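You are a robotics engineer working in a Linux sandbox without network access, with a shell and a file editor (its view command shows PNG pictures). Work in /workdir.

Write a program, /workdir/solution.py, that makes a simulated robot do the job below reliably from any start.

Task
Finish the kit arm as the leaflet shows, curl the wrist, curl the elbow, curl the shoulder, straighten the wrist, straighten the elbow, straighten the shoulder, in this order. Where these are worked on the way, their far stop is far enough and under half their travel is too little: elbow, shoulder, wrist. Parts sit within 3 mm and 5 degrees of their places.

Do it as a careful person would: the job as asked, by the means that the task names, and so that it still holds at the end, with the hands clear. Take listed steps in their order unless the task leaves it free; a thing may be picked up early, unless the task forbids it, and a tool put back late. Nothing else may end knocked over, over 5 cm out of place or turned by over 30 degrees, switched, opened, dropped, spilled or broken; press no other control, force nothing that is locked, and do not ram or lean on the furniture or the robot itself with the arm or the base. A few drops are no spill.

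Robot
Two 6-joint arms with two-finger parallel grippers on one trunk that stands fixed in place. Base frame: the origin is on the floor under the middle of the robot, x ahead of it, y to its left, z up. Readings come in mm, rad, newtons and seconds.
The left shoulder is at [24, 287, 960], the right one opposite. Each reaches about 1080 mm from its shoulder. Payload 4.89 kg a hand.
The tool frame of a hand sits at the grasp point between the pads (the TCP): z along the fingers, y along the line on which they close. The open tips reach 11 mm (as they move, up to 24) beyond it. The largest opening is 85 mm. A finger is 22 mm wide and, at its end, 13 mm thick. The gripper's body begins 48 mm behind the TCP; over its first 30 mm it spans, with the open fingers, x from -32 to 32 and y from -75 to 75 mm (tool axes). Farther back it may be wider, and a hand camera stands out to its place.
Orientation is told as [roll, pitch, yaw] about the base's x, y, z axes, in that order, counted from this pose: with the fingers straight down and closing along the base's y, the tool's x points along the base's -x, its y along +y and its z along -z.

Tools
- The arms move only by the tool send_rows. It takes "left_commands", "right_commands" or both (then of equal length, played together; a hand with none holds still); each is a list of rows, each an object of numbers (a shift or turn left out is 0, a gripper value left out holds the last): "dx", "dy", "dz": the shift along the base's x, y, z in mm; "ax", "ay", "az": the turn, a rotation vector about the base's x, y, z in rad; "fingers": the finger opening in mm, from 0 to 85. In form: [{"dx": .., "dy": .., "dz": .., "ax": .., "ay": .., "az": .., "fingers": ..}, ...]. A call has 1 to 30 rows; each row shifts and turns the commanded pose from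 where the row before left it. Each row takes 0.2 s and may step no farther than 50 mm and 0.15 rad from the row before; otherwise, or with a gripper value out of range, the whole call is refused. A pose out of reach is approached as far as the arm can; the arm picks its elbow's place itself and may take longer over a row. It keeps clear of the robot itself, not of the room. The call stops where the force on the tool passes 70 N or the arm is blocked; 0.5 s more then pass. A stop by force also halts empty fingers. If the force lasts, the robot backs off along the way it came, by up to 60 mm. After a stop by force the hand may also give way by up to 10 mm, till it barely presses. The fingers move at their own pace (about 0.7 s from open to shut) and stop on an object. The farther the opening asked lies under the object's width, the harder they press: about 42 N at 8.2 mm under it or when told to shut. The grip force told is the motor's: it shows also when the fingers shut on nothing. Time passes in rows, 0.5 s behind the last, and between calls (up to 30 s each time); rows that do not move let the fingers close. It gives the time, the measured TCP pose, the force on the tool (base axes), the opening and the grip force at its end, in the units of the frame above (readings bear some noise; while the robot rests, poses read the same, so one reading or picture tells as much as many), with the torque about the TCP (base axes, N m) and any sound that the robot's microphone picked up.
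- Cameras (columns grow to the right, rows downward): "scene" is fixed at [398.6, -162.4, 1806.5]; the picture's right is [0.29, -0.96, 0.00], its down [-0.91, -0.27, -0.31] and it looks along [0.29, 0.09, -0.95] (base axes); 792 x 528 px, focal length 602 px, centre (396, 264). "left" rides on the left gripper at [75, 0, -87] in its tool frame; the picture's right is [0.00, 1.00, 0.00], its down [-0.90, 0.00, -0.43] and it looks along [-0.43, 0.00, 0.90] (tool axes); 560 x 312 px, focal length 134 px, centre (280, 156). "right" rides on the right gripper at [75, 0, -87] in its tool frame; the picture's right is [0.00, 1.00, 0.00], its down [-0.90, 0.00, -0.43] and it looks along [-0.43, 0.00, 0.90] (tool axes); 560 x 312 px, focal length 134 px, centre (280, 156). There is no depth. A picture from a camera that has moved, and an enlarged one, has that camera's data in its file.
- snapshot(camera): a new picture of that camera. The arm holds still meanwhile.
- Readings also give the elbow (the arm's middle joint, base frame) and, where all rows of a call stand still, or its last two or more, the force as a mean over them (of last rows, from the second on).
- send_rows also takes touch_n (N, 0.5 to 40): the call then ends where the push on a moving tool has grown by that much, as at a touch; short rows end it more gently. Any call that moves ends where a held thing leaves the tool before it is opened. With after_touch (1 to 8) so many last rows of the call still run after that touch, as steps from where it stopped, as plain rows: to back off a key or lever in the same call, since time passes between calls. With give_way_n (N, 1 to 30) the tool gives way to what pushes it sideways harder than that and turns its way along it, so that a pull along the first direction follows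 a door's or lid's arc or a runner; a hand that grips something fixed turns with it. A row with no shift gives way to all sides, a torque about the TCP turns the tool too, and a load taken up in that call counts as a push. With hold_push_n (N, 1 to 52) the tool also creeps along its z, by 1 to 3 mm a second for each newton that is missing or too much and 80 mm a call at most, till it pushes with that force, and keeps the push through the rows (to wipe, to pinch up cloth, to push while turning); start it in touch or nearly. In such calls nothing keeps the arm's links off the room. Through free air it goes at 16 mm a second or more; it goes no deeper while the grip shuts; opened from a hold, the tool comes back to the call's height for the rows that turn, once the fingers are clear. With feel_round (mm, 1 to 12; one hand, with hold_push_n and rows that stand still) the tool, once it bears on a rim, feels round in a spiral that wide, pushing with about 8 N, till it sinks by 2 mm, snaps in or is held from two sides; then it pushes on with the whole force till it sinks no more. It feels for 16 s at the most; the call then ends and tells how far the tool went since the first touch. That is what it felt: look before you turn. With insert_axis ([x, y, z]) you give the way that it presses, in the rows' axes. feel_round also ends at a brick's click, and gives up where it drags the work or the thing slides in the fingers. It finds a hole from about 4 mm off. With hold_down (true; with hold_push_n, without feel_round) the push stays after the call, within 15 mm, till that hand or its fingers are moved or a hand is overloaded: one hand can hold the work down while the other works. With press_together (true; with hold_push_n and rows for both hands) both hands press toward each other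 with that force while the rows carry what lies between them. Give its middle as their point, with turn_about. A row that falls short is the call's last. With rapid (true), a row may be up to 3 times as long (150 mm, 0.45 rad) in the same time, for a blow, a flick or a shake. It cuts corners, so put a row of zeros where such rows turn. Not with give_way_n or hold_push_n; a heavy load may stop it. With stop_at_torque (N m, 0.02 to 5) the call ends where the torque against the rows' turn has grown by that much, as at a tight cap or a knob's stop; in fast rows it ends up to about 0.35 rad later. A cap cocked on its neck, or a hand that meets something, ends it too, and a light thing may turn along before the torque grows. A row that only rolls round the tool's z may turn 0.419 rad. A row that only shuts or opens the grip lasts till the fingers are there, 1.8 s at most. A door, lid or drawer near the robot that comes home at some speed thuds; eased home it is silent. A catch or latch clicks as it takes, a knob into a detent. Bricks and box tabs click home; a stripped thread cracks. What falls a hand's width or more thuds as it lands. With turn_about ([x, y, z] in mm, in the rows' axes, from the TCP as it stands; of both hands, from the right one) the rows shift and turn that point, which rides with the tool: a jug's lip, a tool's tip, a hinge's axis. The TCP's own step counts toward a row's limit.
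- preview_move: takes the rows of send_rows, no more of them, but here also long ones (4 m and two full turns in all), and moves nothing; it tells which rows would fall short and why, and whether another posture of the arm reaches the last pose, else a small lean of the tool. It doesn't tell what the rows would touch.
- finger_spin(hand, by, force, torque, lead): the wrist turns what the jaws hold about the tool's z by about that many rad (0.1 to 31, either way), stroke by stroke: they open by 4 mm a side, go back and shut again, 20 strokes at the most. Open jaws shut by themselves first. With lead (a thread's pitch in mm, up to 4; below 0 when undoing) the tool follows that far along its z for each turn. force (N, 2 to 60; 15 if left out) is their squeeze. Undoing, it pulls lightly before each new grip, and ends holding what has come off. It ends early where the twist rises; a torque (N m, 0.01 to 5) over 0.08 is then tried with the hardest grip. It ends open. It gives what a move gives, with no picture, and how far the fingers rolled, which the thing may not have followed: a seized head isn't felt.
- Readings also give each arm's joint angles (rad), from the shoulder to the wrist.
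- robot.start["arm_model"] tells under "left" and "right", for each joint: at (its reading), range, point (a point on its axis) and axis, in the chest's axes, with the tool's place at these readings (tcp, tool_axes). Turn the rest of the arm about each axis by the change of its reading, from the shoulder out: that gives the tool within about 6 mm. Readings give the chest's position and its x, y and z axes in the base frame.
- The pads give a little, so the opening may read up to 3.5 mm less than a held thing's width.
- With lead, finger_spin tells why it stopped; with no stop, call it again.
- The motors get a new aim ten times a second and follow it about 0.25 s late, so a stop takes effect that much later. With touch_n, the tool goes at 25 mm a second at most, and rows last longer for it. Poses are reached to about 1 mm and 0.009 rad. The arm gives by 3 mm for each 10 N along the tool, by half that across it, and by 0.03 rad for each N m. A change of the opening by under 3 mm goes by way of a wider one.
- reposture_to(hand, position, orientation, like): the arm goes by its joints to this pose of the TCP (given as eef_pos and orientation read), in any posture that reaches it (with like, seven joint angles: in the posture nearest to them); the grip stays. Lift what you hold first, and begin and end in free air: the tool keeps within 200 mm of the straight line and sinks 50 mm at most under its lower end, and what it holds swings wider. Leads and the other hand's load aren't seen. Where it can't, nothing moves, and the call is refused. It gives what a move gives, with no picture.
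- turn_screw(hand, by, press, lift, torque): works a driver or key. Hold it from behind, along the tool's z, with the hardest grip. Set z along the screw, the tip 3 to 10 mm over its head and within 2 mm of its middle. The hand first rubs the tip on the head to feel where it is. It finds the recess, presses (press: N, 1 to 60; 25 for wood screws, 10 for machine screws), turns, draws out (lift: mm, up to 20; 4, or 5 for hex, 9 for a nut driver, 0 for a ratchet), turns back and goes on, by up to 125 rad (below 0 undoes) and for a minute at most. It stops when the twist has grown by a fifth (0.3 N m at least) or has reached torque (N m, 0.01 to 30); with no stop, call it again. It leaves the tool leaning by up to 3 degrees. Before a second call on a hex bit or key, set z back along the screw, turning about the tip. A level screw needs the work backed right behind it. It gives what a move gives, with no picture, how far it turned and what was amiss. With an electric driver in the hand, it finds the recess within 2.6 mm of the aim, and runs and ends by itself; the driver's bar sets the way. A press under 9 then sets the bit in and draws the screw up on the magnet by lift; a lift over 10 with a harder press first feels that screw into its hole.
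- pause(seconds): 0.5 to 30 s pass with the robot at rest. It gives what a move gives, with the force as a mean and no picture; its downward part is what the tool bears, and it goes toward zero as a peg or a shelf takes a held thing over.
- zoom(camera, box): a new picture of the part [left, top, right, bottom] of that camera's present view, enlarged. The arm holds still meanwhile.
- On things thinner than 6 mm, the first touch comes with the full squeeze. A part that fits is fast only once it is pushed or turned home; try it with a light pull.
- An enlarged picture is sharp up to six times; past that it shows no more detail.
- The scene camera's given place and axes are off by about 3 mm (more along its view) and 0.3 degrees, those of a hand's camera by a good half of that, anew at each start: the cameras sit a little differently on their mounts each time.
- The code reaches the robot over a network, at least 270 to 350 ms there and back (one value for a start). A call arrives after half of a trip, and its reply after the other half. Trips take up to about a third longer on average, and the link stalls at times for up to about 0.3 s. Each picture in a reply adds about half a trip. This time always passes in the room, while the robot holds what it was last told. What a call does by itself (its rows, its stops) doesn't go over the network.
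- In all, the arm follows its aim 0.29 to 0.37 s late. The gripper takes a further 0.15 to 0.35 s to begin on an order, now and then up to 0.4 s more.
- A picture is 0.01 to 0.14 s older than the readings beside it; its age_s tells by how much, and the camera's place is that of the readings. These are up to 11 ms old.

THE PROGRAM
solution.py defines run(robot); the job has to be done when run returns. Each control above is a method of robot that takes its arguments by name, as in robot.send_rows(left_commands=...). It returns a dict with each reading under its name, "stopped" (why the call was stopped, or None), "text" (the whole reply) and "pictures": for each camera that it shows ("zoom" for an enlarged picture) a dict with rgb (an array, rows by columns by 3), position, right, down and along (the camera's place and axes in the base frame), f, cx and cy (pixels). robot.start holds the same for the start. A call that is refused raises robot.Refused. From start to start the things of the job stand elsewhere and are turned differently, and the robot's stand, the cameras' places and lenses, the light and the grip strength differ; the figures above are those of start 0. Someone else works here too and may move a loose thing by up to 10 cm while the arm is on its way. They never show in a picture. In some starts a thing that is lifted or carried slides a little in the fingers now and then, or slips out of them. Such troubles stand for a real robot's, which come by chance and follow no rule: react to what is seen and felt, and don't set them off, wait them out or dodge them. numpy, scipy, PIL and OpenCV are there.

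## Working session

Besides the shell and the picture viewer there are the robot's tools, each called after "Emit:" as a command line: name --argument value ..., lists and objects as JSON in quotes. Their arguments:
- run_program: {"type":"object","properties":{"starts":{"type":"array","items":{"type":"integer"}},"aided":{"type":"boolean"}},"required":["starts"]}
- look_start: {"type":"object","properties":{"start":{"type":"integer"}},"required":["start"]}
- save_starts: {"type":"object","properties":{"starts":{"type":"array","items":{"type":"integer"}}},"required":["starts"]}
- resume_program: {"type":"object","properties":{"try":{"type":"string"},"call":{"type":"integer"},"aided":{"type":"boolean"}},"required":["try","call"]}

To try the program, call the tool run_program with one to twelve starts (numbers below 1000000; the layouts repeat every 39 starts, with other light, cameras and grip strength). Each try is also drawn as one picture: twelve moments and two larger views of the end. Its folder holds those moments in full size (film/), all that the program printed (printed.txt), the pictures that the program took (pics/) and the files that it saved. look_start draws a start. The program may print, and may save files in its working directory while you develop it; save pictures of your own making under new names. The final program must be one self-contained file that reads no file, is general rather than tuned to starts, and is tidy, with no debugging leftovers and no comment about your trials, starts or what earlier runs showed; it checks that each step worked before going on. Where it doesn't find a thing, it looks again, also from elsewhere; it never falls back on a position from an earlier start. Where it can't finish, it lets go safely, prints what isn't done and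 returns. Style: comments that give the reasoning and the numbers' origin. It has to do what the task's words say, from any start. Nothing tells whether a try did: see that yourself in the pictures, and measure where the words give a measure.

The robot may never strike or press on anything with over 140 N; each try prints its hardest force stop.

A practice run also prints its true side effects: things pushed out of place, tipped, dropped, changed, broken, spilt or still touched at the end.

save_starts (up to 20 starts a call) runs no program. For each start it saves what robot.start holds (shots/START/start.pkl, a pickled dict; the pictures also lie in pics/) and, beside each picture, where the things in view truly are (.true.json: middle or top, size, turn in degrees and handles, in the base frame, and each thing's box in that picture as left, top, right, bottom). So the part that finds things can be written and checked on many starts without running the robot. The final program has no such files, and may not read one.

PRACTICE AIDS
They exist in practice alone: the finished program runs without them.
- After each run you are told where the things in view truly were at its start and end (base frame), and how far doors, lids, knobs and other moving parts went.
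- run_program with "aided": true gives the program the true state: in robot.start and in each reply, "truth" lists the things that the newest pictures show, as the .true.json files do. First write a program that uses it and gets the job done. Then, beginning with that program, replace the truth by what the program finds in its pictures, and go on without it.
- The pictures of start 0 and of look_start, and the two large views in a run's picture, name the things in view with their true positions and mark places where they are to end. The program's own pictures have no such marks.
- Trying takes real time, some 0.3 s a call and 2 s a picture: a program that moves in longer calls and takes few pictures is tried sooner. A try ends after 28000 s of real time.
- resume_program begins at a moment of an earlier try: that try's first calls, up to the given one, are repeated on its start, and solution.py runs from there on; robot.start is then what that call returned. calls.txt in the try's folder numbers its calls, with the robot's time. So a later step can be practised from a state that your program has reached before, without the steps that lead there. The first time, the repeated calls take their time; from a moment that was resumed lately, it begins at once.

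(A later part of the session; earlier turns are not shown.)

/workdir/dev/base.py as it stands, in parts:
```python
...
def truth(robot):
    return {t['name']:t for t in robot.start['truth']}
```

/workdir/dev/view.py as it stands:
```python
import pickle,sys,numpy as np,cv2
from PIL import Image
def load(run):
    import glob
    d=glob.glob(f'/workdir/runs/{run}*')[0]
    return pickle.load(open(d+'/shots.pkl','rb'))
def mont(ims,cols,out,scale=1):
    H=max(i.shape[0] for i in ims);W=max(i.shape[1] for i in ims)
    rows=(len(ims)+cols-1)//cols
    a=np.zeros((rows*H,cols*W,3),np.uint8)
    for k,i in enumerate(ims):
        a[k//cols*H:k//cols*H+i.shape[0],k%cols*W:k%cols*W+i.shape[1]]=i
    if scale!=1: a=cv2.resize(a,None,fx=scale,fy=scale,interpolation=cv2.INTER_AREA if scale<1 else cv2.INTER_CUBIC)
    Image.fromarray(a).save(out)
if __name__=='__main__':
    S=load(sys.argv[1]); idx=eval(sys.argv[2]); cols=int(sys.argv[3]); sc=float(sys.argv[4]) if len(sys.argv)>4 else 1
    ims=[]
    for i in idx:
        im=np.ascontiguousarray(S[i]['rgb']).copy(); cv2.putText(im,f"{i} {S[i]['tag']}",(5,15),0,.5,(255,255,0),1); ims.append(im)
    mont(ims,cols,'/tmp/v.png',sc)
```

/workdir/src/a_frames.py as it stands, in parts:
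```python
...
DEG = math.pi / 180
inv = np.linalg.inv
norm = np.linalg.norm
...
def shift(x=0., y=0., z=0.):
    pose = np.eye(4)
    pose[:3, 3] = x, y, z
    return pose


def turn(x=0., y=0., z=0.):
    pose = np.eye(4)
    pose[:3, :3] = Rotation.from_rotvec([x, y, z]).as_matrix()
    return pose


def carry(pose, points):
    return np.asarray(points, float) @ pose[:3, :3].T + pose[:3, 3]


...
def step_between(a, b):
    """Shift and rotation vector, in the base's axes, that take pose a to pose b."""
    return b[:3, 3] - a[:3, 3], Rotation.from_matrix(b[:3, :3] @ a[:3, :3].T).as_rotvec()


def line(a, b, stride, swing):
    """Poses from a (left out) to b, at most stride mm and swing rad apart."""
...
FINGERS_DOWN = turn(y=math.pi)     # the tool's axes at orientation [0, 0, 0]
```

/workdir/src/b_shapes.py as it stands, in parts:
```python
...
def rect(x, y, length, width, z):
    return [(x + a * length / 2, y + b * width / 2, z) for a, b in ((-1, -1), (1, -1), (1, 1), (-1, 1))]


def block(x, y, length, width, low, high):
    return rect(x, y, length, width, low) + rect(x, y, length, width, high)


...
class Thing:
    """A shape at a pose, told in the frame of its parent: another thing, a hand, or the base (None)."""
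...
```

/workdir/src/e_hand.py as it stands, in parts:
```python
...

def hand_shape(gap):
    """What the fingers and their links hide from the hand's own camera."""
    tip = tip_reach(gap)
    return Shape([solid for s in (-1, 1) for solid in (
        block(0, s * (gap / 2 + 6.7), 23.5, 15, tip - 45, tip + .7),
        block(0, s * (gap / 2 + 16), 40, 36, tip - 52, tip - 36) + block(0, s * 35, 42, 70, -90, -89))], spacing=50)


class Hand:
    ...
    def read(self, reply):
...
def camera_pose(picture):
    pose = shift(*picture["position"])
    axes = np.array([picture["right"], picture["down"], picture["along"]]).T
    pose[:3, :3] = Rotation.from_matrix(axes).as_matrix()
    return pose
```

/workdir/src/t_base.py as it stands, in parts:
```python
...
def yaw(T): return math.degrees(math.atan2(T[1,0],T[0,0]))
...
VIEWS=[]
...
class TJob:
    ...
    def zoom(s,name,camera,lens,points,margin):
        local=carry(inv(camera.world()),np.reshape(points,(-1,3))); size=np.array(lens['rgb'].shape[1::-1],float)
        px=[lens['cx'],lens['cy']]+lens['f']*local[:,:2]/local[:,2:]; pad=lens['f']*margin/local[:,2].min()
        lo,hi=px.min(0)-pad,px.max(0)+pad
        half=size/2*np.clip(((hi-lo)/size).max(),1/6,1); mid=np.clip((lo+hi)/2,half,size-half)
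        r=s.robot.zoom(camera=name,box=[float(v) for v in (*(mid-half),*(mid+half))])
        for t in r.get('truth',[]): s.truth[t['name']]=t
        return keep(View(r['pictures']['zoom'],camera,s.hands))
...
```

View /workdir/runs/012_start51/film.png

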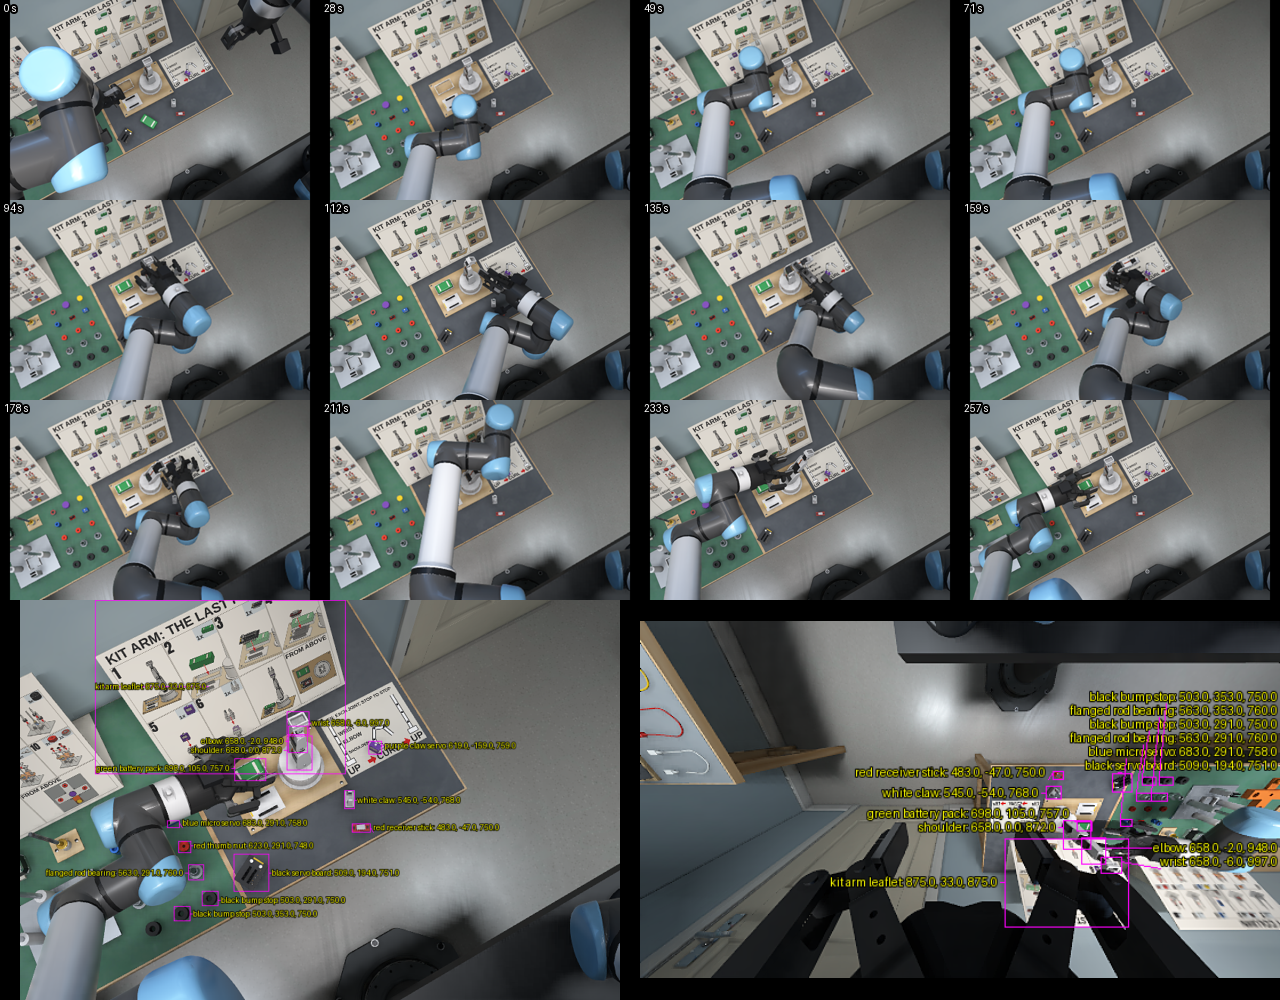

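```bash
cd /workdir; python3 - <<'E'
import pickle,numpy as np
s=pickle.load(open('shots/0/start.pkl','rb'))
print(s.keys()); 
import pprint; pprint.pprint(s['arm_model'],width=200,compact=True)
print(s['text'][:1500])
for k in list(range(20))+list(range(39,49)):
    s=pickle.load(open(f'shots/{k}/start.pkl','rb')); p=s['pictures']['scene']
    print(k,np.round(p['position']),np.round(p['along'],2),round(p['f']),p['rgb'].shape,np.round(s['left_eef_pos']),np.round(s['right_eef_pos']),s['left_orientation'],s['chest position'] if 'chest position' in s else '')
E
tail -5 runs/012_start51/calls.txt | cut -c1-300
```

```text
dict_keys(['stopped', 'text', 't', 'left_eef_pos', 'left_orientation', 'left_wrist_force', 'left_ft_torque', 'left_finger_gap', 'left_grip_force', 'left_joint angles', 'left_elbow', 'right_eef_pos', 'right_orientation', 'right_wrist_force', 'right_ft_torque', 'right_finger_gap', 'right_grip_force', 'right_joint angles', 'right_elbow', 'chest position', 'chest axes', 'pictures', 'arm_model'])
{'left': {'at': [0.26424, -0.12043, 0.0, 1.4467, 1.32662, 1.57045, 0.26442],
          'axis': [[0.0, 0.0, -1.0], [0.2612, 0.9653, 0.0], [0.0, 0.0, 0.0], [0.2612, 0.9653, 0.0], [-0.2612, -0.9653, 0.0], [0.9653, -0.2612, 0.0003], [-0.0002, 0.0004, 1.0]],
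          'point': [[60.0, 420.0, 0.0], [24.0, 286.8, 0.0], [24.0, 286.8, 0.0], [8.9, 426.6, 421.9], [376.0, 327.2, 516.8], [342.9, 204.6, 516.8], [439.4, 178.5, 416.8]],
          'range': [[-2.96706, 2.96706], [-1.65806, 1.95477], [0.0, 0.0], [0.03491, 2.86234], [-1.15192, 4.76475], [-2.96706, 2.96706], [-3.05433, 3.05433]],
          'slides': [False, False, False, False, False, False, False],
          'tcp': [439.5, 178.4, 274.8],
          'tool_axes': [[-1.0, -0.0002, -0.0002], [-0.0002, 1.0, -0.0004], [0.0002, -0.0004, -1.0]]},
 'right': {'at': [0.06126, -0.08814, 0.0, 1.45176, 1.36363, 1.5708, 0.06126],
           'axis': [[0.0, 0.0, 1.0], [-0.0612, 0.9981, 0.0], [0.0, 0.0, 0.0], [-0.0612, 0.9981, 0.0], [0.0612, -0.9981, 0.0], [-0.9981, -0.0612, 0.0], [0.0, 0.0001, -1.0]],
           'point': [[60.0, -420.0, 0.0], [51.6, -282.3, 0.0], [51.6, -282.3, 0.0], [22.2, -415.3, 423.3], [405.1, -391.8, 504.0], [397.3, -265.1, 504.0], [497.2, -259.0, 404.0]],
           'range': [[-2.96706, 2.96706], [-1.65806, 1.95477], [0.0, 0.0], [0.03491, 2.86234], [-1.15192, 4.76475], [-2.96706, 2.96706], [-3.05433, 3.05433]],
           'slides': [False, False, False, False, False, False, False],
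           'tcp': [497.2, -259.0, 261.9],
           'tool_axes': [[-1.0, 0.0, 0.0], [0.0, 1.0, 0.0001], [0.0, 0.0001, -1.0]]}}
t: 0.0
left_eef_pos: [439.3, 178.4, 1234.9]
left_orientation: [0.0, 0.0, 0.0]
left_wrist_force: [0.1, 0.1, -0.9]
left_ft_torque: [0.01, 0.03, 0.02]
left_finger_gap: 84.9
left_grip_force: 0.1
left_joint angles: [0.264, -0.12, 0.0, 1.447, 1.326, 1.571, 0.265]
left_elbow: [9.6, 427.9, 1385.1]
right_eef_pos: [497.2, -259.0, 1222.1]
right_orientation: [0.0, 0.0, 0.0]
right_wrist_force: [0.5, 0.4, -0.5]
right_ft_torque: [0.0, 0.01, 0.03]
right_finger_gap: 85.3
right_grip_force: 0.1
right_joint angles: [0.061, -0.089, 0.0, 1.452, 1.363, 1.571, 0.061]
right_elbow: [22.3, -415.0, 1384.8]
chest position: [0.1, -0.0, 960.1]
chest axes: [[1.0, 0.0, 0.0], [0.0, 1.0, 0.0], [0.0, 0.0, 1.0]]
0 [ 399. -162. 1806.] [ 0.29  0.09 -0.95] 602 (528, 792, 3) [ 439.  178. 1235.] [ 497. -259. 1222.] [0.0, 0.0, 0.0] [0.1, -0.0, 960.1]
1 [ 223.  117. 1810.] [ 0.27 -0.12 -0.96] 646 (528, 792, 3) [ 462.  108. 1162.] [ 482. -285. 1225.] [0.0, 0.0, 0.0] [0.1, 0.2, 960.1]
2 [ 482.  305. 1813.] [ 0.15 -0.23 -0.96] 685 (528, 792, 3) [ 446.  160. 1216.] [ 455. -134. 1184.] [0.0, 0.0, 0.0] [-0.1, 0.2, 960.0]
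3 [ 244.   79. 1791.] [ 0.39  0.05 -0.92] 725 (528, 792, 3) [ 473.  300. 1222.] [ 463. -104. 1182.] [0.0, 0.0, 0.0] [0.1, -0.1, 960.1]
4 [ 389.  -95. 1778.] [ 0.39  0.09 -0.91] 725 (528, 792, 3) [ 536.  165. 1184.] [ 595. -297. 1163.] [0.0, 0.0, 0.0] [0.0, -0.1, 960.0]
5 [ 262.   18. 1802.] [ 0.28 -0.01 -0.96] 552 (528, 792, 3) [ 492.  269. 1188.] [ 509. -234. 1218.] [0.0, 0.0, 0.0] [0.1, -0.2, 959.9]
6 [ 480.   74. 1833.] [ 0.15 -0.1  -0.98] 625 (528, 792, 3) [ 529.  185. 1160.] [ 573. -290. 1169.] [0.0, 0.0, 0.0] [0.1, -0.1, 959.9]
7 [ 522.  146. 1833.] [ 0.1  -0.11 -0.99] 652 (528, 792, 3) [ 581.  238. 1146.] [ 522. -205. 1175.] [0.0, 0.0, 0.0] [0.0, -0.1, 960.0]
8 [ 178.  196. 1775.] [ 0.38 -0.1  -0.92] 674 (528, 792, 3) [ 608.  370. 1154.] [ 376.  -96. 1232.] [0.0, 0.0, 0.0] [0.0, 0.0, 960.0]
9 [ 149.  -85. 1815.] [ 0.28  0.01 -0.96] 590 (528, 792, 3) [ 516.  219. 1208.] [ 587. -246. 1170.] [0.0, 0.0, 0.0] [0.1, -0.1, 959.9]
10 [ 192.   19. 1816.] [ 0.22  0.01 -0.98] 711 (528, 792, 3) [ 444.  168. 1227.] [ 456. -130. 1196.] [0.0, 0.0, 0.0] [0.1, 0.1, 959.9]
11 [ 401.   11. 1796.] [ 0.33 -0.04 -0.94] 657 (528, 792, 3) [ 453.  139. 1240.] [ 508. -235. 1154.] [0.0, 0.0, 0.0] [0.1, -0.2, 960.1]
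12 [ 269.  -70. 1805.] [ 0.31  0.13 -0.94] 725 (528, 792, 3) [ 510.  233. 1183.] [ 524. -200. 1179.] [0.0, 0.0, 0.0] [0.0, 0.1, 959.8]
13 [ 362.   79. 1800.] [ 0.37 -0.12 -0.92] 725 (528, 792, 3) [ 539.  152. 1176.] [ 525. -196. 1161.] [0.0, 0.0, 0.0] [-0.0, 0.1, 959.7]
14 [ 343.  245. 1822.] [ 0.18 -0.14 -0.97] 651 (528, 792, 3) [ 478.  293. 1234.] [ 467.  -84. 1144.] [0.0, 0.0, 0.0] [0.1, 0.0, 960.1]
15 [ 185.  566. 1448.] [ 0.4  -0.67 -0.63] 725 (528, 792, 3) [ 527.  190. 1172.] [ 518. -216. 1185.] [0.0, 0.0, 0.0] [0.1, 0.0, 959.9]
16 [ 599.  211. 1812.] [ 0.11 -0.26 -0.96] 725 (528, 792, 3) [ 512.  228. 1209.] [ 499. -255. 1155.] [0.0, 0.0, 0.0] [0.1, -0.0, 960.0]
17 [ 402.   14. 1818.] [ 0.22 -0.14 -0.97] 725 (528, 792, 3) [ 530.  182. 1196.] [ 610. -303. 1144.] [0.0, 0.0, 0.0] [-0.0, -0.1, 960.0]
18 [ 263.   91. 1803.] [ 0.24 -0.13 -0.96] 675 (528, 792, 3) [ 454.  138. 1226.] [ 443. -168. 1234.] [0.0, 0.0, 0.0] [-0.0, 0.1, 960.0]
19 [ 156.   25. 1804.] [ 0.3  -0.01 -0.95] 628 (528, 792, 3) [ 511.  230. 1225.] [ 563. -269. 1164.] [0.001, 0.0, 0.0] [0.1, -0.1, 960.0]
39 [ 519.   56. 1823.] [ 0.17 -0.15 -0.98] 699 (528, 792, 3) [ 449.  153. 1208.] [ 545. -331. 1211.] [0.0, 0.0, 0.002] [0.0, -0.1, 960.1]
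40 [ 199.   20. 1820.] [ 0.29 -0.06 -0.96] 627 (528, 792, 3) [ 541.  147. 1172.] [ 580. -412. 1173.] [0.0, 0.0, 0.0] [0.1, -0.0, 960.1]
41 [ 267.  107. 1797.] [ 0.33 -0.08 -0.94] 725 (528, 792, 3) [ 485.  281. 1144.] [ 535. -166. 1171.] [0.0, 0.0, 0.0] [0.3, 0.1, 960.0]
42 [ 244.  136. 1800.] [ 0.34 -0.12 -0.93] 652 (528, 792, 3) [ 602.  276. 1137.] [ 519. -212. 1168.] [0.0, 0.0, 0.0] [0.0, 0.0, 960.1]
43 [ 328.  -64. 1789.] [ 0.46  0.06 -0.89] 725 (528, 792, 3) [ 378.   88. 1226.] [ 500. -252. 1189.] [0.0, 0.0, 0.0] [0.1, 0.0, 960.0]
44 [ 403.  179. 1840.] [ 0.12 -0.1  -0.99] 642 (528, 792, 3) [ 582.  302. 1142.] [ 516. -220. 1153.] [0.0, 0.0, 0.0] [0.1, -0.1, 960.0]
45 [ 818.  602. 1521.] [-0.22 -0.75 -0.62] 548 (528, 792, 3) [ 536.  164. 1166.] [ 547. -402. 1191.] [0.0, 0.0, 0.0] [-0.0, 0.0, 960.0]
46 [ 341.  138. 1794.] [ 0.29 -0.15 -0.95] 578 (528, 792, 3) [ 511.  231. 1184.] [ 525. -196. 1150.] [0.0, 0.0, 0.0] [0.1, -0.0, 959.8]
47 [ 214.   58. 1792.] [ 0.36  0.04 -0.93] 725 (528, 792, 3) [ 598.  385. 1143.] [ 452. -144. 1227.] [0.0, 0.0, 0.0] [-0.0, -0.1, 960.0]
48 [ 206. -248. 1798.] [ 0.22  0.2  -0.96] 566 (528, 792, 3) [ 452.  143. 1191.] [ 512. -229. 1170.] [0.0, 0.0, 0.0] [0.1, -0.0, 960.1]
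157 251.7 s send_rows
158 252.0 s snapshot
159 254.5 s send_rows
160 255.9 s send_rows
161 256.2 s snapshot
```

```bash
cd /workdir; python3 - <<'E'
import sys; sys.path.insert(0,'dev')
from view import mont
from PIL import Image; import numpy as np
ims=[np.array(Image.open(f'runs/012_start51/film/{f}').convert('RGB')) for f in sorted(__import__('os').listdir('runs/012_start51/film'))[5:9]]
print(ims[0].shape); mont(ims,2,'/tmp/v.png')
E
```

```text
(400, 640, 3)
```

View /tmp/v.png

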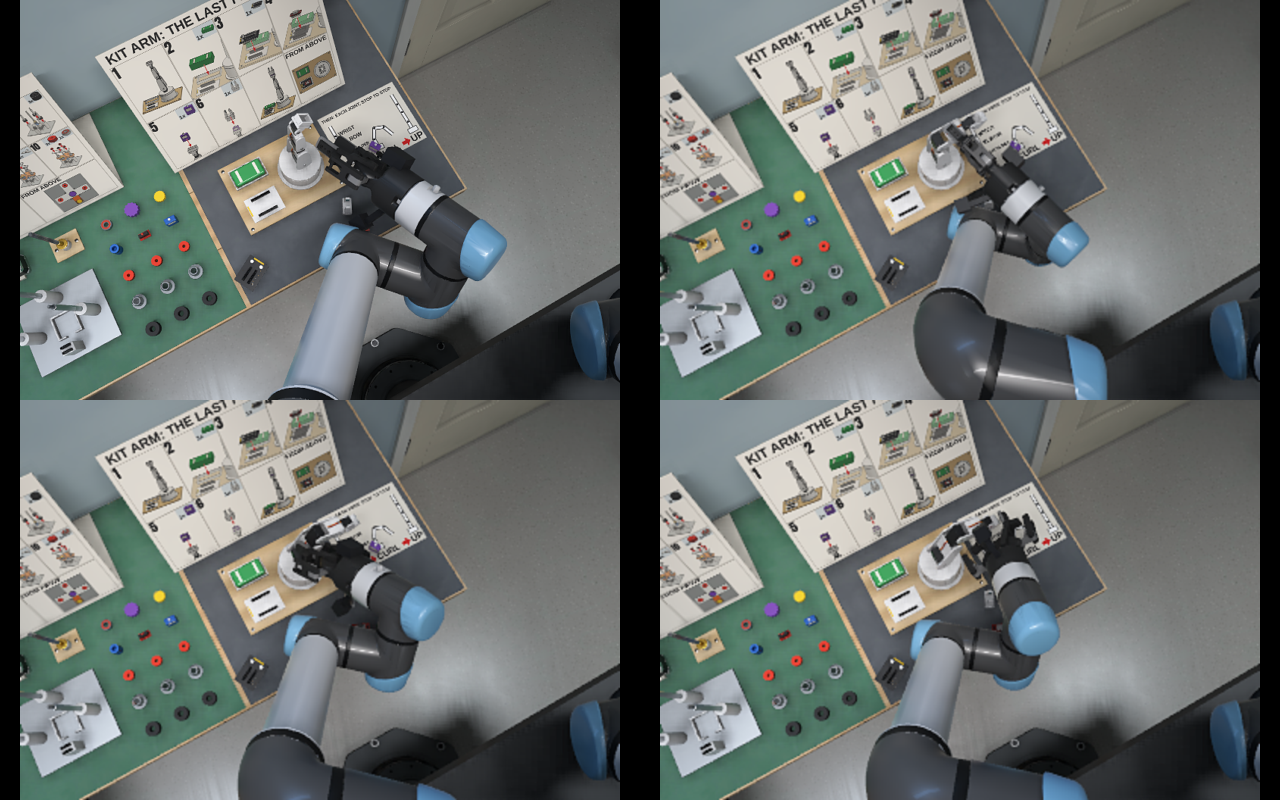

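```bash
cd /workdir/src; cat > d_arm.py <<'E'


# ---------------------------------------------------------------- the robot's body
# Link lengths and joint ranges are those of robot.start["arm_model"]; the ranges are cut by
# 0.1 rad or more, and joint 5 keeps off 0 and pi, where the wrist would have to flip.
JOINT_LOW = np.array([-2.8, -1.5, .25, -1., .25, -2.95])
JOINT_HIGH = np.array([2.8, 1.8, 2.7, 4.6, 2.8, 2.95])
# Balls that cover an arm: 4 on the upper arm, 7 on the forearm, 10 on the wrist.
ARM_RADII = np.array([65] * 5 + [55] + [48] * 4 + [62] * 3 + [52] * 2 + [56] + [52] * 2 + [50] * 3, float)


def tip_reach(gap):
    """How far the finger tips stand beyond the TCP: they swing on 57.5 mm links, 11 mm when open."""
    return math.sqrt(57.5 ** 2 - (gap / 2 - 5.7) ** 2) - 33


def posture(side, poses):
    """Joint angles and the centres of the arm's balls at each tool pose (side: left 1, right -1).

    This is the posture that the robot starts in and keeps: elbow up, wrist ahead of the forearm.
    """
    def dot(a, b):
        return (a * b).sum(-1)

    poses = np.reshape(poses, (-1, 4, 4))
    base, up = np.array([60., 420 * side, 960]), np.array([0., 0, 1])
    tool_x, tool_z = poses[:, :3, 0], poses[:, :3, 2]
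    wrist = poses[:, :3, 3] - 242 * tool_z - base
    heading = np.arctan2(wrist[:, 1], wrist[:, 0]) + side * np.arcsin((134 / norm(wrist[:, :2], axis=1)).clip(0, 1))
    ahead = np.stack([np.cos(heading), np.sin(heading), 0 * heading], 1)
    inward = side * np.cross(ahead, up)
    link = side * np.cross(inward, tool_z)
    link /= norm(link, axis=1)[:, None] + 1e-9
    knee = wrist - 100 * link
    end = knee - 134 * inward
    bend = np.arccos(((dot(end, end) - 425 ** 2 - 392 ** 2) / (2 * 425 * 392)).clip(-1, 1))
    lean = np.arctan2(dot(end, ahead), end[:, 2]) - np.arctan2(392 * np.sin(bend), 425 + 392 * np.cos(bend))
    elbow = 425 * (np.sin(lean)[:, None] * ahead + np.cos(lean)[:, None] * up)
    joints = np.stack([-side * heading, lean, bend, lean + bend - np.arctan2(-link[:, 2], dot(link, ahead)),
                       np.arccos(dot(tool_z, inward).clip(-1, 1)),
                       side * np.arctan2(dot(np.cross(link, tool_x), tool_z), -dot(link, tool_x))], 1)
    balls = ([138 * inward + k / 3 * elbow for k in range(4)] + [elbow + k / 6 * (end - elbow) for k in range(7)]
             + [end + 67 * inward, knee, knee - 25 * link, knee + 50 * link]
             + [wrist + k * tool_z for k in (0, -25, 40, 70, 100, 125)])
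    return joints, base + np.stack(balls, 1)


def joint_room(joints):
    """How far (rad) the joint nearest to its limit is from it; below 0 the pose is out of reach."""
    return np.minimum(joints - JOINT_LOW, JOINT_HIGH - joints).min(-1)


def hand_balls(gap):
    """Balls (x, y, z, radius in the tool frame) that cover a hand; on the fingers they are points."""
    tip, inner = tip_reach(gap), gap / 2
    half = [(x, inner + y, tip - z, 0) for x in (-11, 11) for y in (0, 13) for z in (0, 5, 11, 18, 26, 35)]
    half += [(x, inner + y, tip, 0) for x in (-5.5, 0, 5.5) for y in (0, 6.5, 13)]
    half += [(x, inner + 6.5, tip, 0) for x in (-11, 11)]
    for x in (-1, 1):
        half += [(10 * x, inner + 9, tip - 46, 11), (6 * x, inner + 23, tip - 54, 13),      # knuckles
                 (10 * x, inner / 2 + 11, -42, 11), (6 * x, 48, -78, 22),                   # links
                 (17 * x, 20, -69, 21), (17 * x, 20, -98, 24)]                              # palm
    rest = [(92, 0, -102, 34), (55, 0, -118, 24), (-38, 0, -120, 26)]                       # camera, mount, plug
    return np.array(half + [(x, -y, z, r) for x, y, z, r in half] + rest, float)
E
cd /workdir; cat > dev/park.py <<'E'
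import pickle,sys,json
exec(open('/workdir/src/a_frames.py').read()+open('/workdir/src/b_shapes.py').read()+open('/workdir/src/d_arm.py').read())
def down(x,y,z,a=0,tilt=0): return shift(x,y,z)@turn(z=a*DEG)@FINGERS_DOWN@turn(y=tilt*DEG)
S=[]
for k in list(range(20))+list(range(39,49)):
    s=pickle.load(open(f'/workdir/shots/{k}/start.pkl','rb')); t={x['name']:x for x in json.load(open(f'/workdir/shots/{k}/pics/000_scene.true.json'))['things']}
    sh=t['shoulder']; K=shift(*sh['pivot'][:2],742)@turn(z=math.atan2(sh['axis'][1],sh['axis'][0])); S.append((k,s,K))
if __name__=='__main__':
  k,s,K=S[0]
  for side,n in ((1,'left'),(-1,'right')):
    q,b=posture(side,down(*s[n+'_eef_pos'])); print(q.round(3),s[n+'_joint angles'],b[0,[0,4,10]].round(),s[n+'_elbow'])
  T=shift(645,-117,875); z=np.array([.82,-.54,-.2]); z/=norm(z); x=np.cross([0,1,0],z); x/=norm(x); T[:3,:3]=np.array([x,np.cross(z,x),z]).T
  print(posture(1,T)[1][0,9:16].round())
  g=np.array([(x,y,0) for x in range(-200,101,25) for y in range(-260,241,25)])
  for P in [(330,430,1200),(280,400,1200),(250,450,1200),(200,500,1200),(250,550,1200),(150,600,1200),(300,500,1100),(250,500,1100),(200,650,1150)]:
    out=[]
    for side in (1,-1):
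        T=down(P[0],side*P[1],P[2],0); q,b=posture(side,T); hb=hand_balls(85); c=np.vstack([b[0],carry(T,hb[:,:3])]); r=np.r_[ARM_RADII,hb[:,3]]
        occ=[];wall=[]
        for k,s,K in S:
            e=np.array(s['pictures']['scene']['position']); d=carry(K,g)-e; d/=norm(d,axis=1)[:,None]
            w=c-e; dist=np.sqrt(np.maximum((w*w).sum(1)[None]-(d@w.T)**2,0)); occ.append(round(100*(dist<r).any(1).mean())); wall.append((330-carry(inv(K),c)[:,0]-r).min())
        print(P,side,q.round(2),[(k,o) for (k,_,_),o in zip(S,occ) if o],'wall',round(min(wall)))
E
python3 dev/park.py
```

```text
[[ 0.265 -0.12   1.446  1.326  1.571  0.265]] [0.264, -0.12, 0.0, 1.447, 1.326, 1.571, 0.265] [[  24.  287.  960.]
 [  11.  433. 1382.]
 [ 378.  334. 1477.]] [9.6, 427.9, 1385.1]
[[ 0.061 -0.088  1.451  1.363  1.571  0.061]] [0.061, -0.089, 0.0, 1.452, 1.363, 1.571, 0.061] [[  52. -282.  960.]
 [  23. -422. 1383.]
 [ 406. -399. 1464.]] [22.3, -415.0, 1384.8]
[[480. 152. 885.]
 [502. 137. 825.]
 [466.  81. 825.]
 [430.  24. 825.]
 [426.  27. 801.]
 [439.  19. 874.]
 [447.  13. 923.]]
(330, 430, 1200) 1 [[-0.56 -0.59  1.83  1.24  1.57 -0.56]] [(15, 89)] wall 444
(330, 430, 1200) -1 [[-0.56 -0.59  1.83  1.24  1.57 -0.56]] [] wall 137
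(280, 400, 1200) 1 [[-0.56 -0.72  1.86  1.14  1.57 -0.56]] [(15, 82)] wall 494
(280, 400, 1200) -1 [[-0.56 -0.72  1.86  1.14  1.57 -0.56]] [] wall 194
(250, 450, 1200) 1 [[-0.93 -0.8   1.88  1.07  1.57 -0.93]] [(15, 92)] wall 524
(250, 450, 1200) -1 [[-0.93 -0.8   1.88  1.07  1.57 -0.93]] [] wall 179
(200, 500, 1200) 1 [[-1.5  -0.91  1.88  0.97  1.57 -1.5 ]] [(15, 100)] wall 574
(200, 500, 1200) -1 [[-1.5  -0.91  1.88  0.97  1.57 -1.5 ]] [(40, 1)] wall 179
(250, 550, 1200) 1 [[-1.22 -0.7   1.86  1.16  1.57 -1.22]] [(15, 100)] wall 524
(250, 550, 1200) -1 [[-1.22 -0.7   1.86  1.16  1.57 -1.22]] [] wall 109
(150, 600, 1200) 1 [[-1.84 -0.78  1.87  1.1   1.57 -1.84]] [(8, 11), (10, 11), (15, 100), (19, 5)] wall 502
(150, 600, 1200) -1 [[-1.84 -0.78  1.87  1.1   1.57 -1.84]] [(9, 13), (19, 3), (40, 4), (48, 15)] wall 144
(300, 500, 1100) 1 [[-0.88 -0.7   2.12  1.43  1.57 -0.88]] [(15, 100)] wall 474
(300, 500, 1100) -1 [[-0.88 -0.7   2.12  1.43  1.57 -0.88]] [] wall 109
(250, 500, 1100) 1 [[-1.11 -0.86  2.16  1.3   1.57 -1.11]] [(15, 100)] wall 524
(250, 500, 1100) -1 [[-1.11 -0.86  2.16  1.3   1.57 -1.11]] [] wall 144
(200, 650, 1150) 1 [[-1.54 -0.62  1.97  1.35  1.57 -1.54]] [(10, 1), (15, 100)] wall 574
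(200, 650, 1150) -1 [[-1.54 -0.62  1.97  1.35  1.57 -1.54]] [(9, 1)] wall 73
```

```bash
cd /workdir/src; python3 - <<'E'
s=open('e_hand.py').read()
a=s.index('def tip_reach'); b=s.index('def hand_shape')
open('e_hand.py','w').write(s[:a]+s[b:])
E
cat > t5.py <<'E'
def run(robot):
    j=TJob(robot); L,R=j.hands
    sp=robot.start['pictures']['scene']; cam=Thing(None,camera_pose(sp))
    def both(a,b):
        pa,pb=line(L.aim,a,45,.13),line(R.aim,b,45,.13); n=max(len(pa),len(pb))+2
        cmd={}
        for h,p in ((L,pa),(R,pb)):
            p=p+[p[-1]]*(n-len(p)); rows=[]
            for T in p:
                w,s=step_between(h.aim,T); h.aim=T; rows.append(dict(zip(("dx","dy","dz","ax","ay","az"),map(float,[*w,*s]))))
            cmd[h.name+'_commands']=rows
        r=robot.send_rows(**cmd); L.read(r); R.read(r)
    both(down(300,410,1200,0),down(300,-410,1200,0))
    def shot(name,camera,lens,pts,tag):
        v=j.zoom(name,camera,lens,pts,0); VIEWS[-1]['tag']=tag
    shot('scene',cam,sp,block(680,0,700,800,742,743),'scene wide')
    if 'shoulder' not in j.truth:
        both(L.aim,down(500,-100,1200,0)); shot('right',R.camera,R.lens,block(680,0,700,800,742,743),'x'); both(L.aim,down(300,-410,1200,0))
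    sh=j.truth['shoulder']; K=shift(*sh['pivot'][:2],742)@turn(z=math.atan2(sh['axis'][1],sh['axis'][0]))
    c=carry(K,[-40,-10,0]); a=yaw(K)
    cells=[(x,y) for x in (-160,-35,90) for y in (-150,140)]
    for x,y in cells: shot('scene',cam,sp,carry(K,rect(x,y,130,295,10)),'scene tile')
    p=carry(K,[-110,-10,0])
    both(down(min(p[0],680),p[1],1140,a),R.aim)
    shot('left',L.camera,L.lens,block(680,0,700,800,742,743),'hand wide')
    for x,y in cells: shot('left',L.camera,L.lens,carry(K,rect(x,y,130,295,10)),'hand tile')
    pickle.dump(VIEWS,open('views.pkl','wb')); pickle.dump(j.truth,open('truth.pkl','wb'))
E
cat a_frames.py b_shapes.py c_vision.py d_arm.py e_hand.py t_base.py t5.py > ../solution.py
```

```text
(no output)
```

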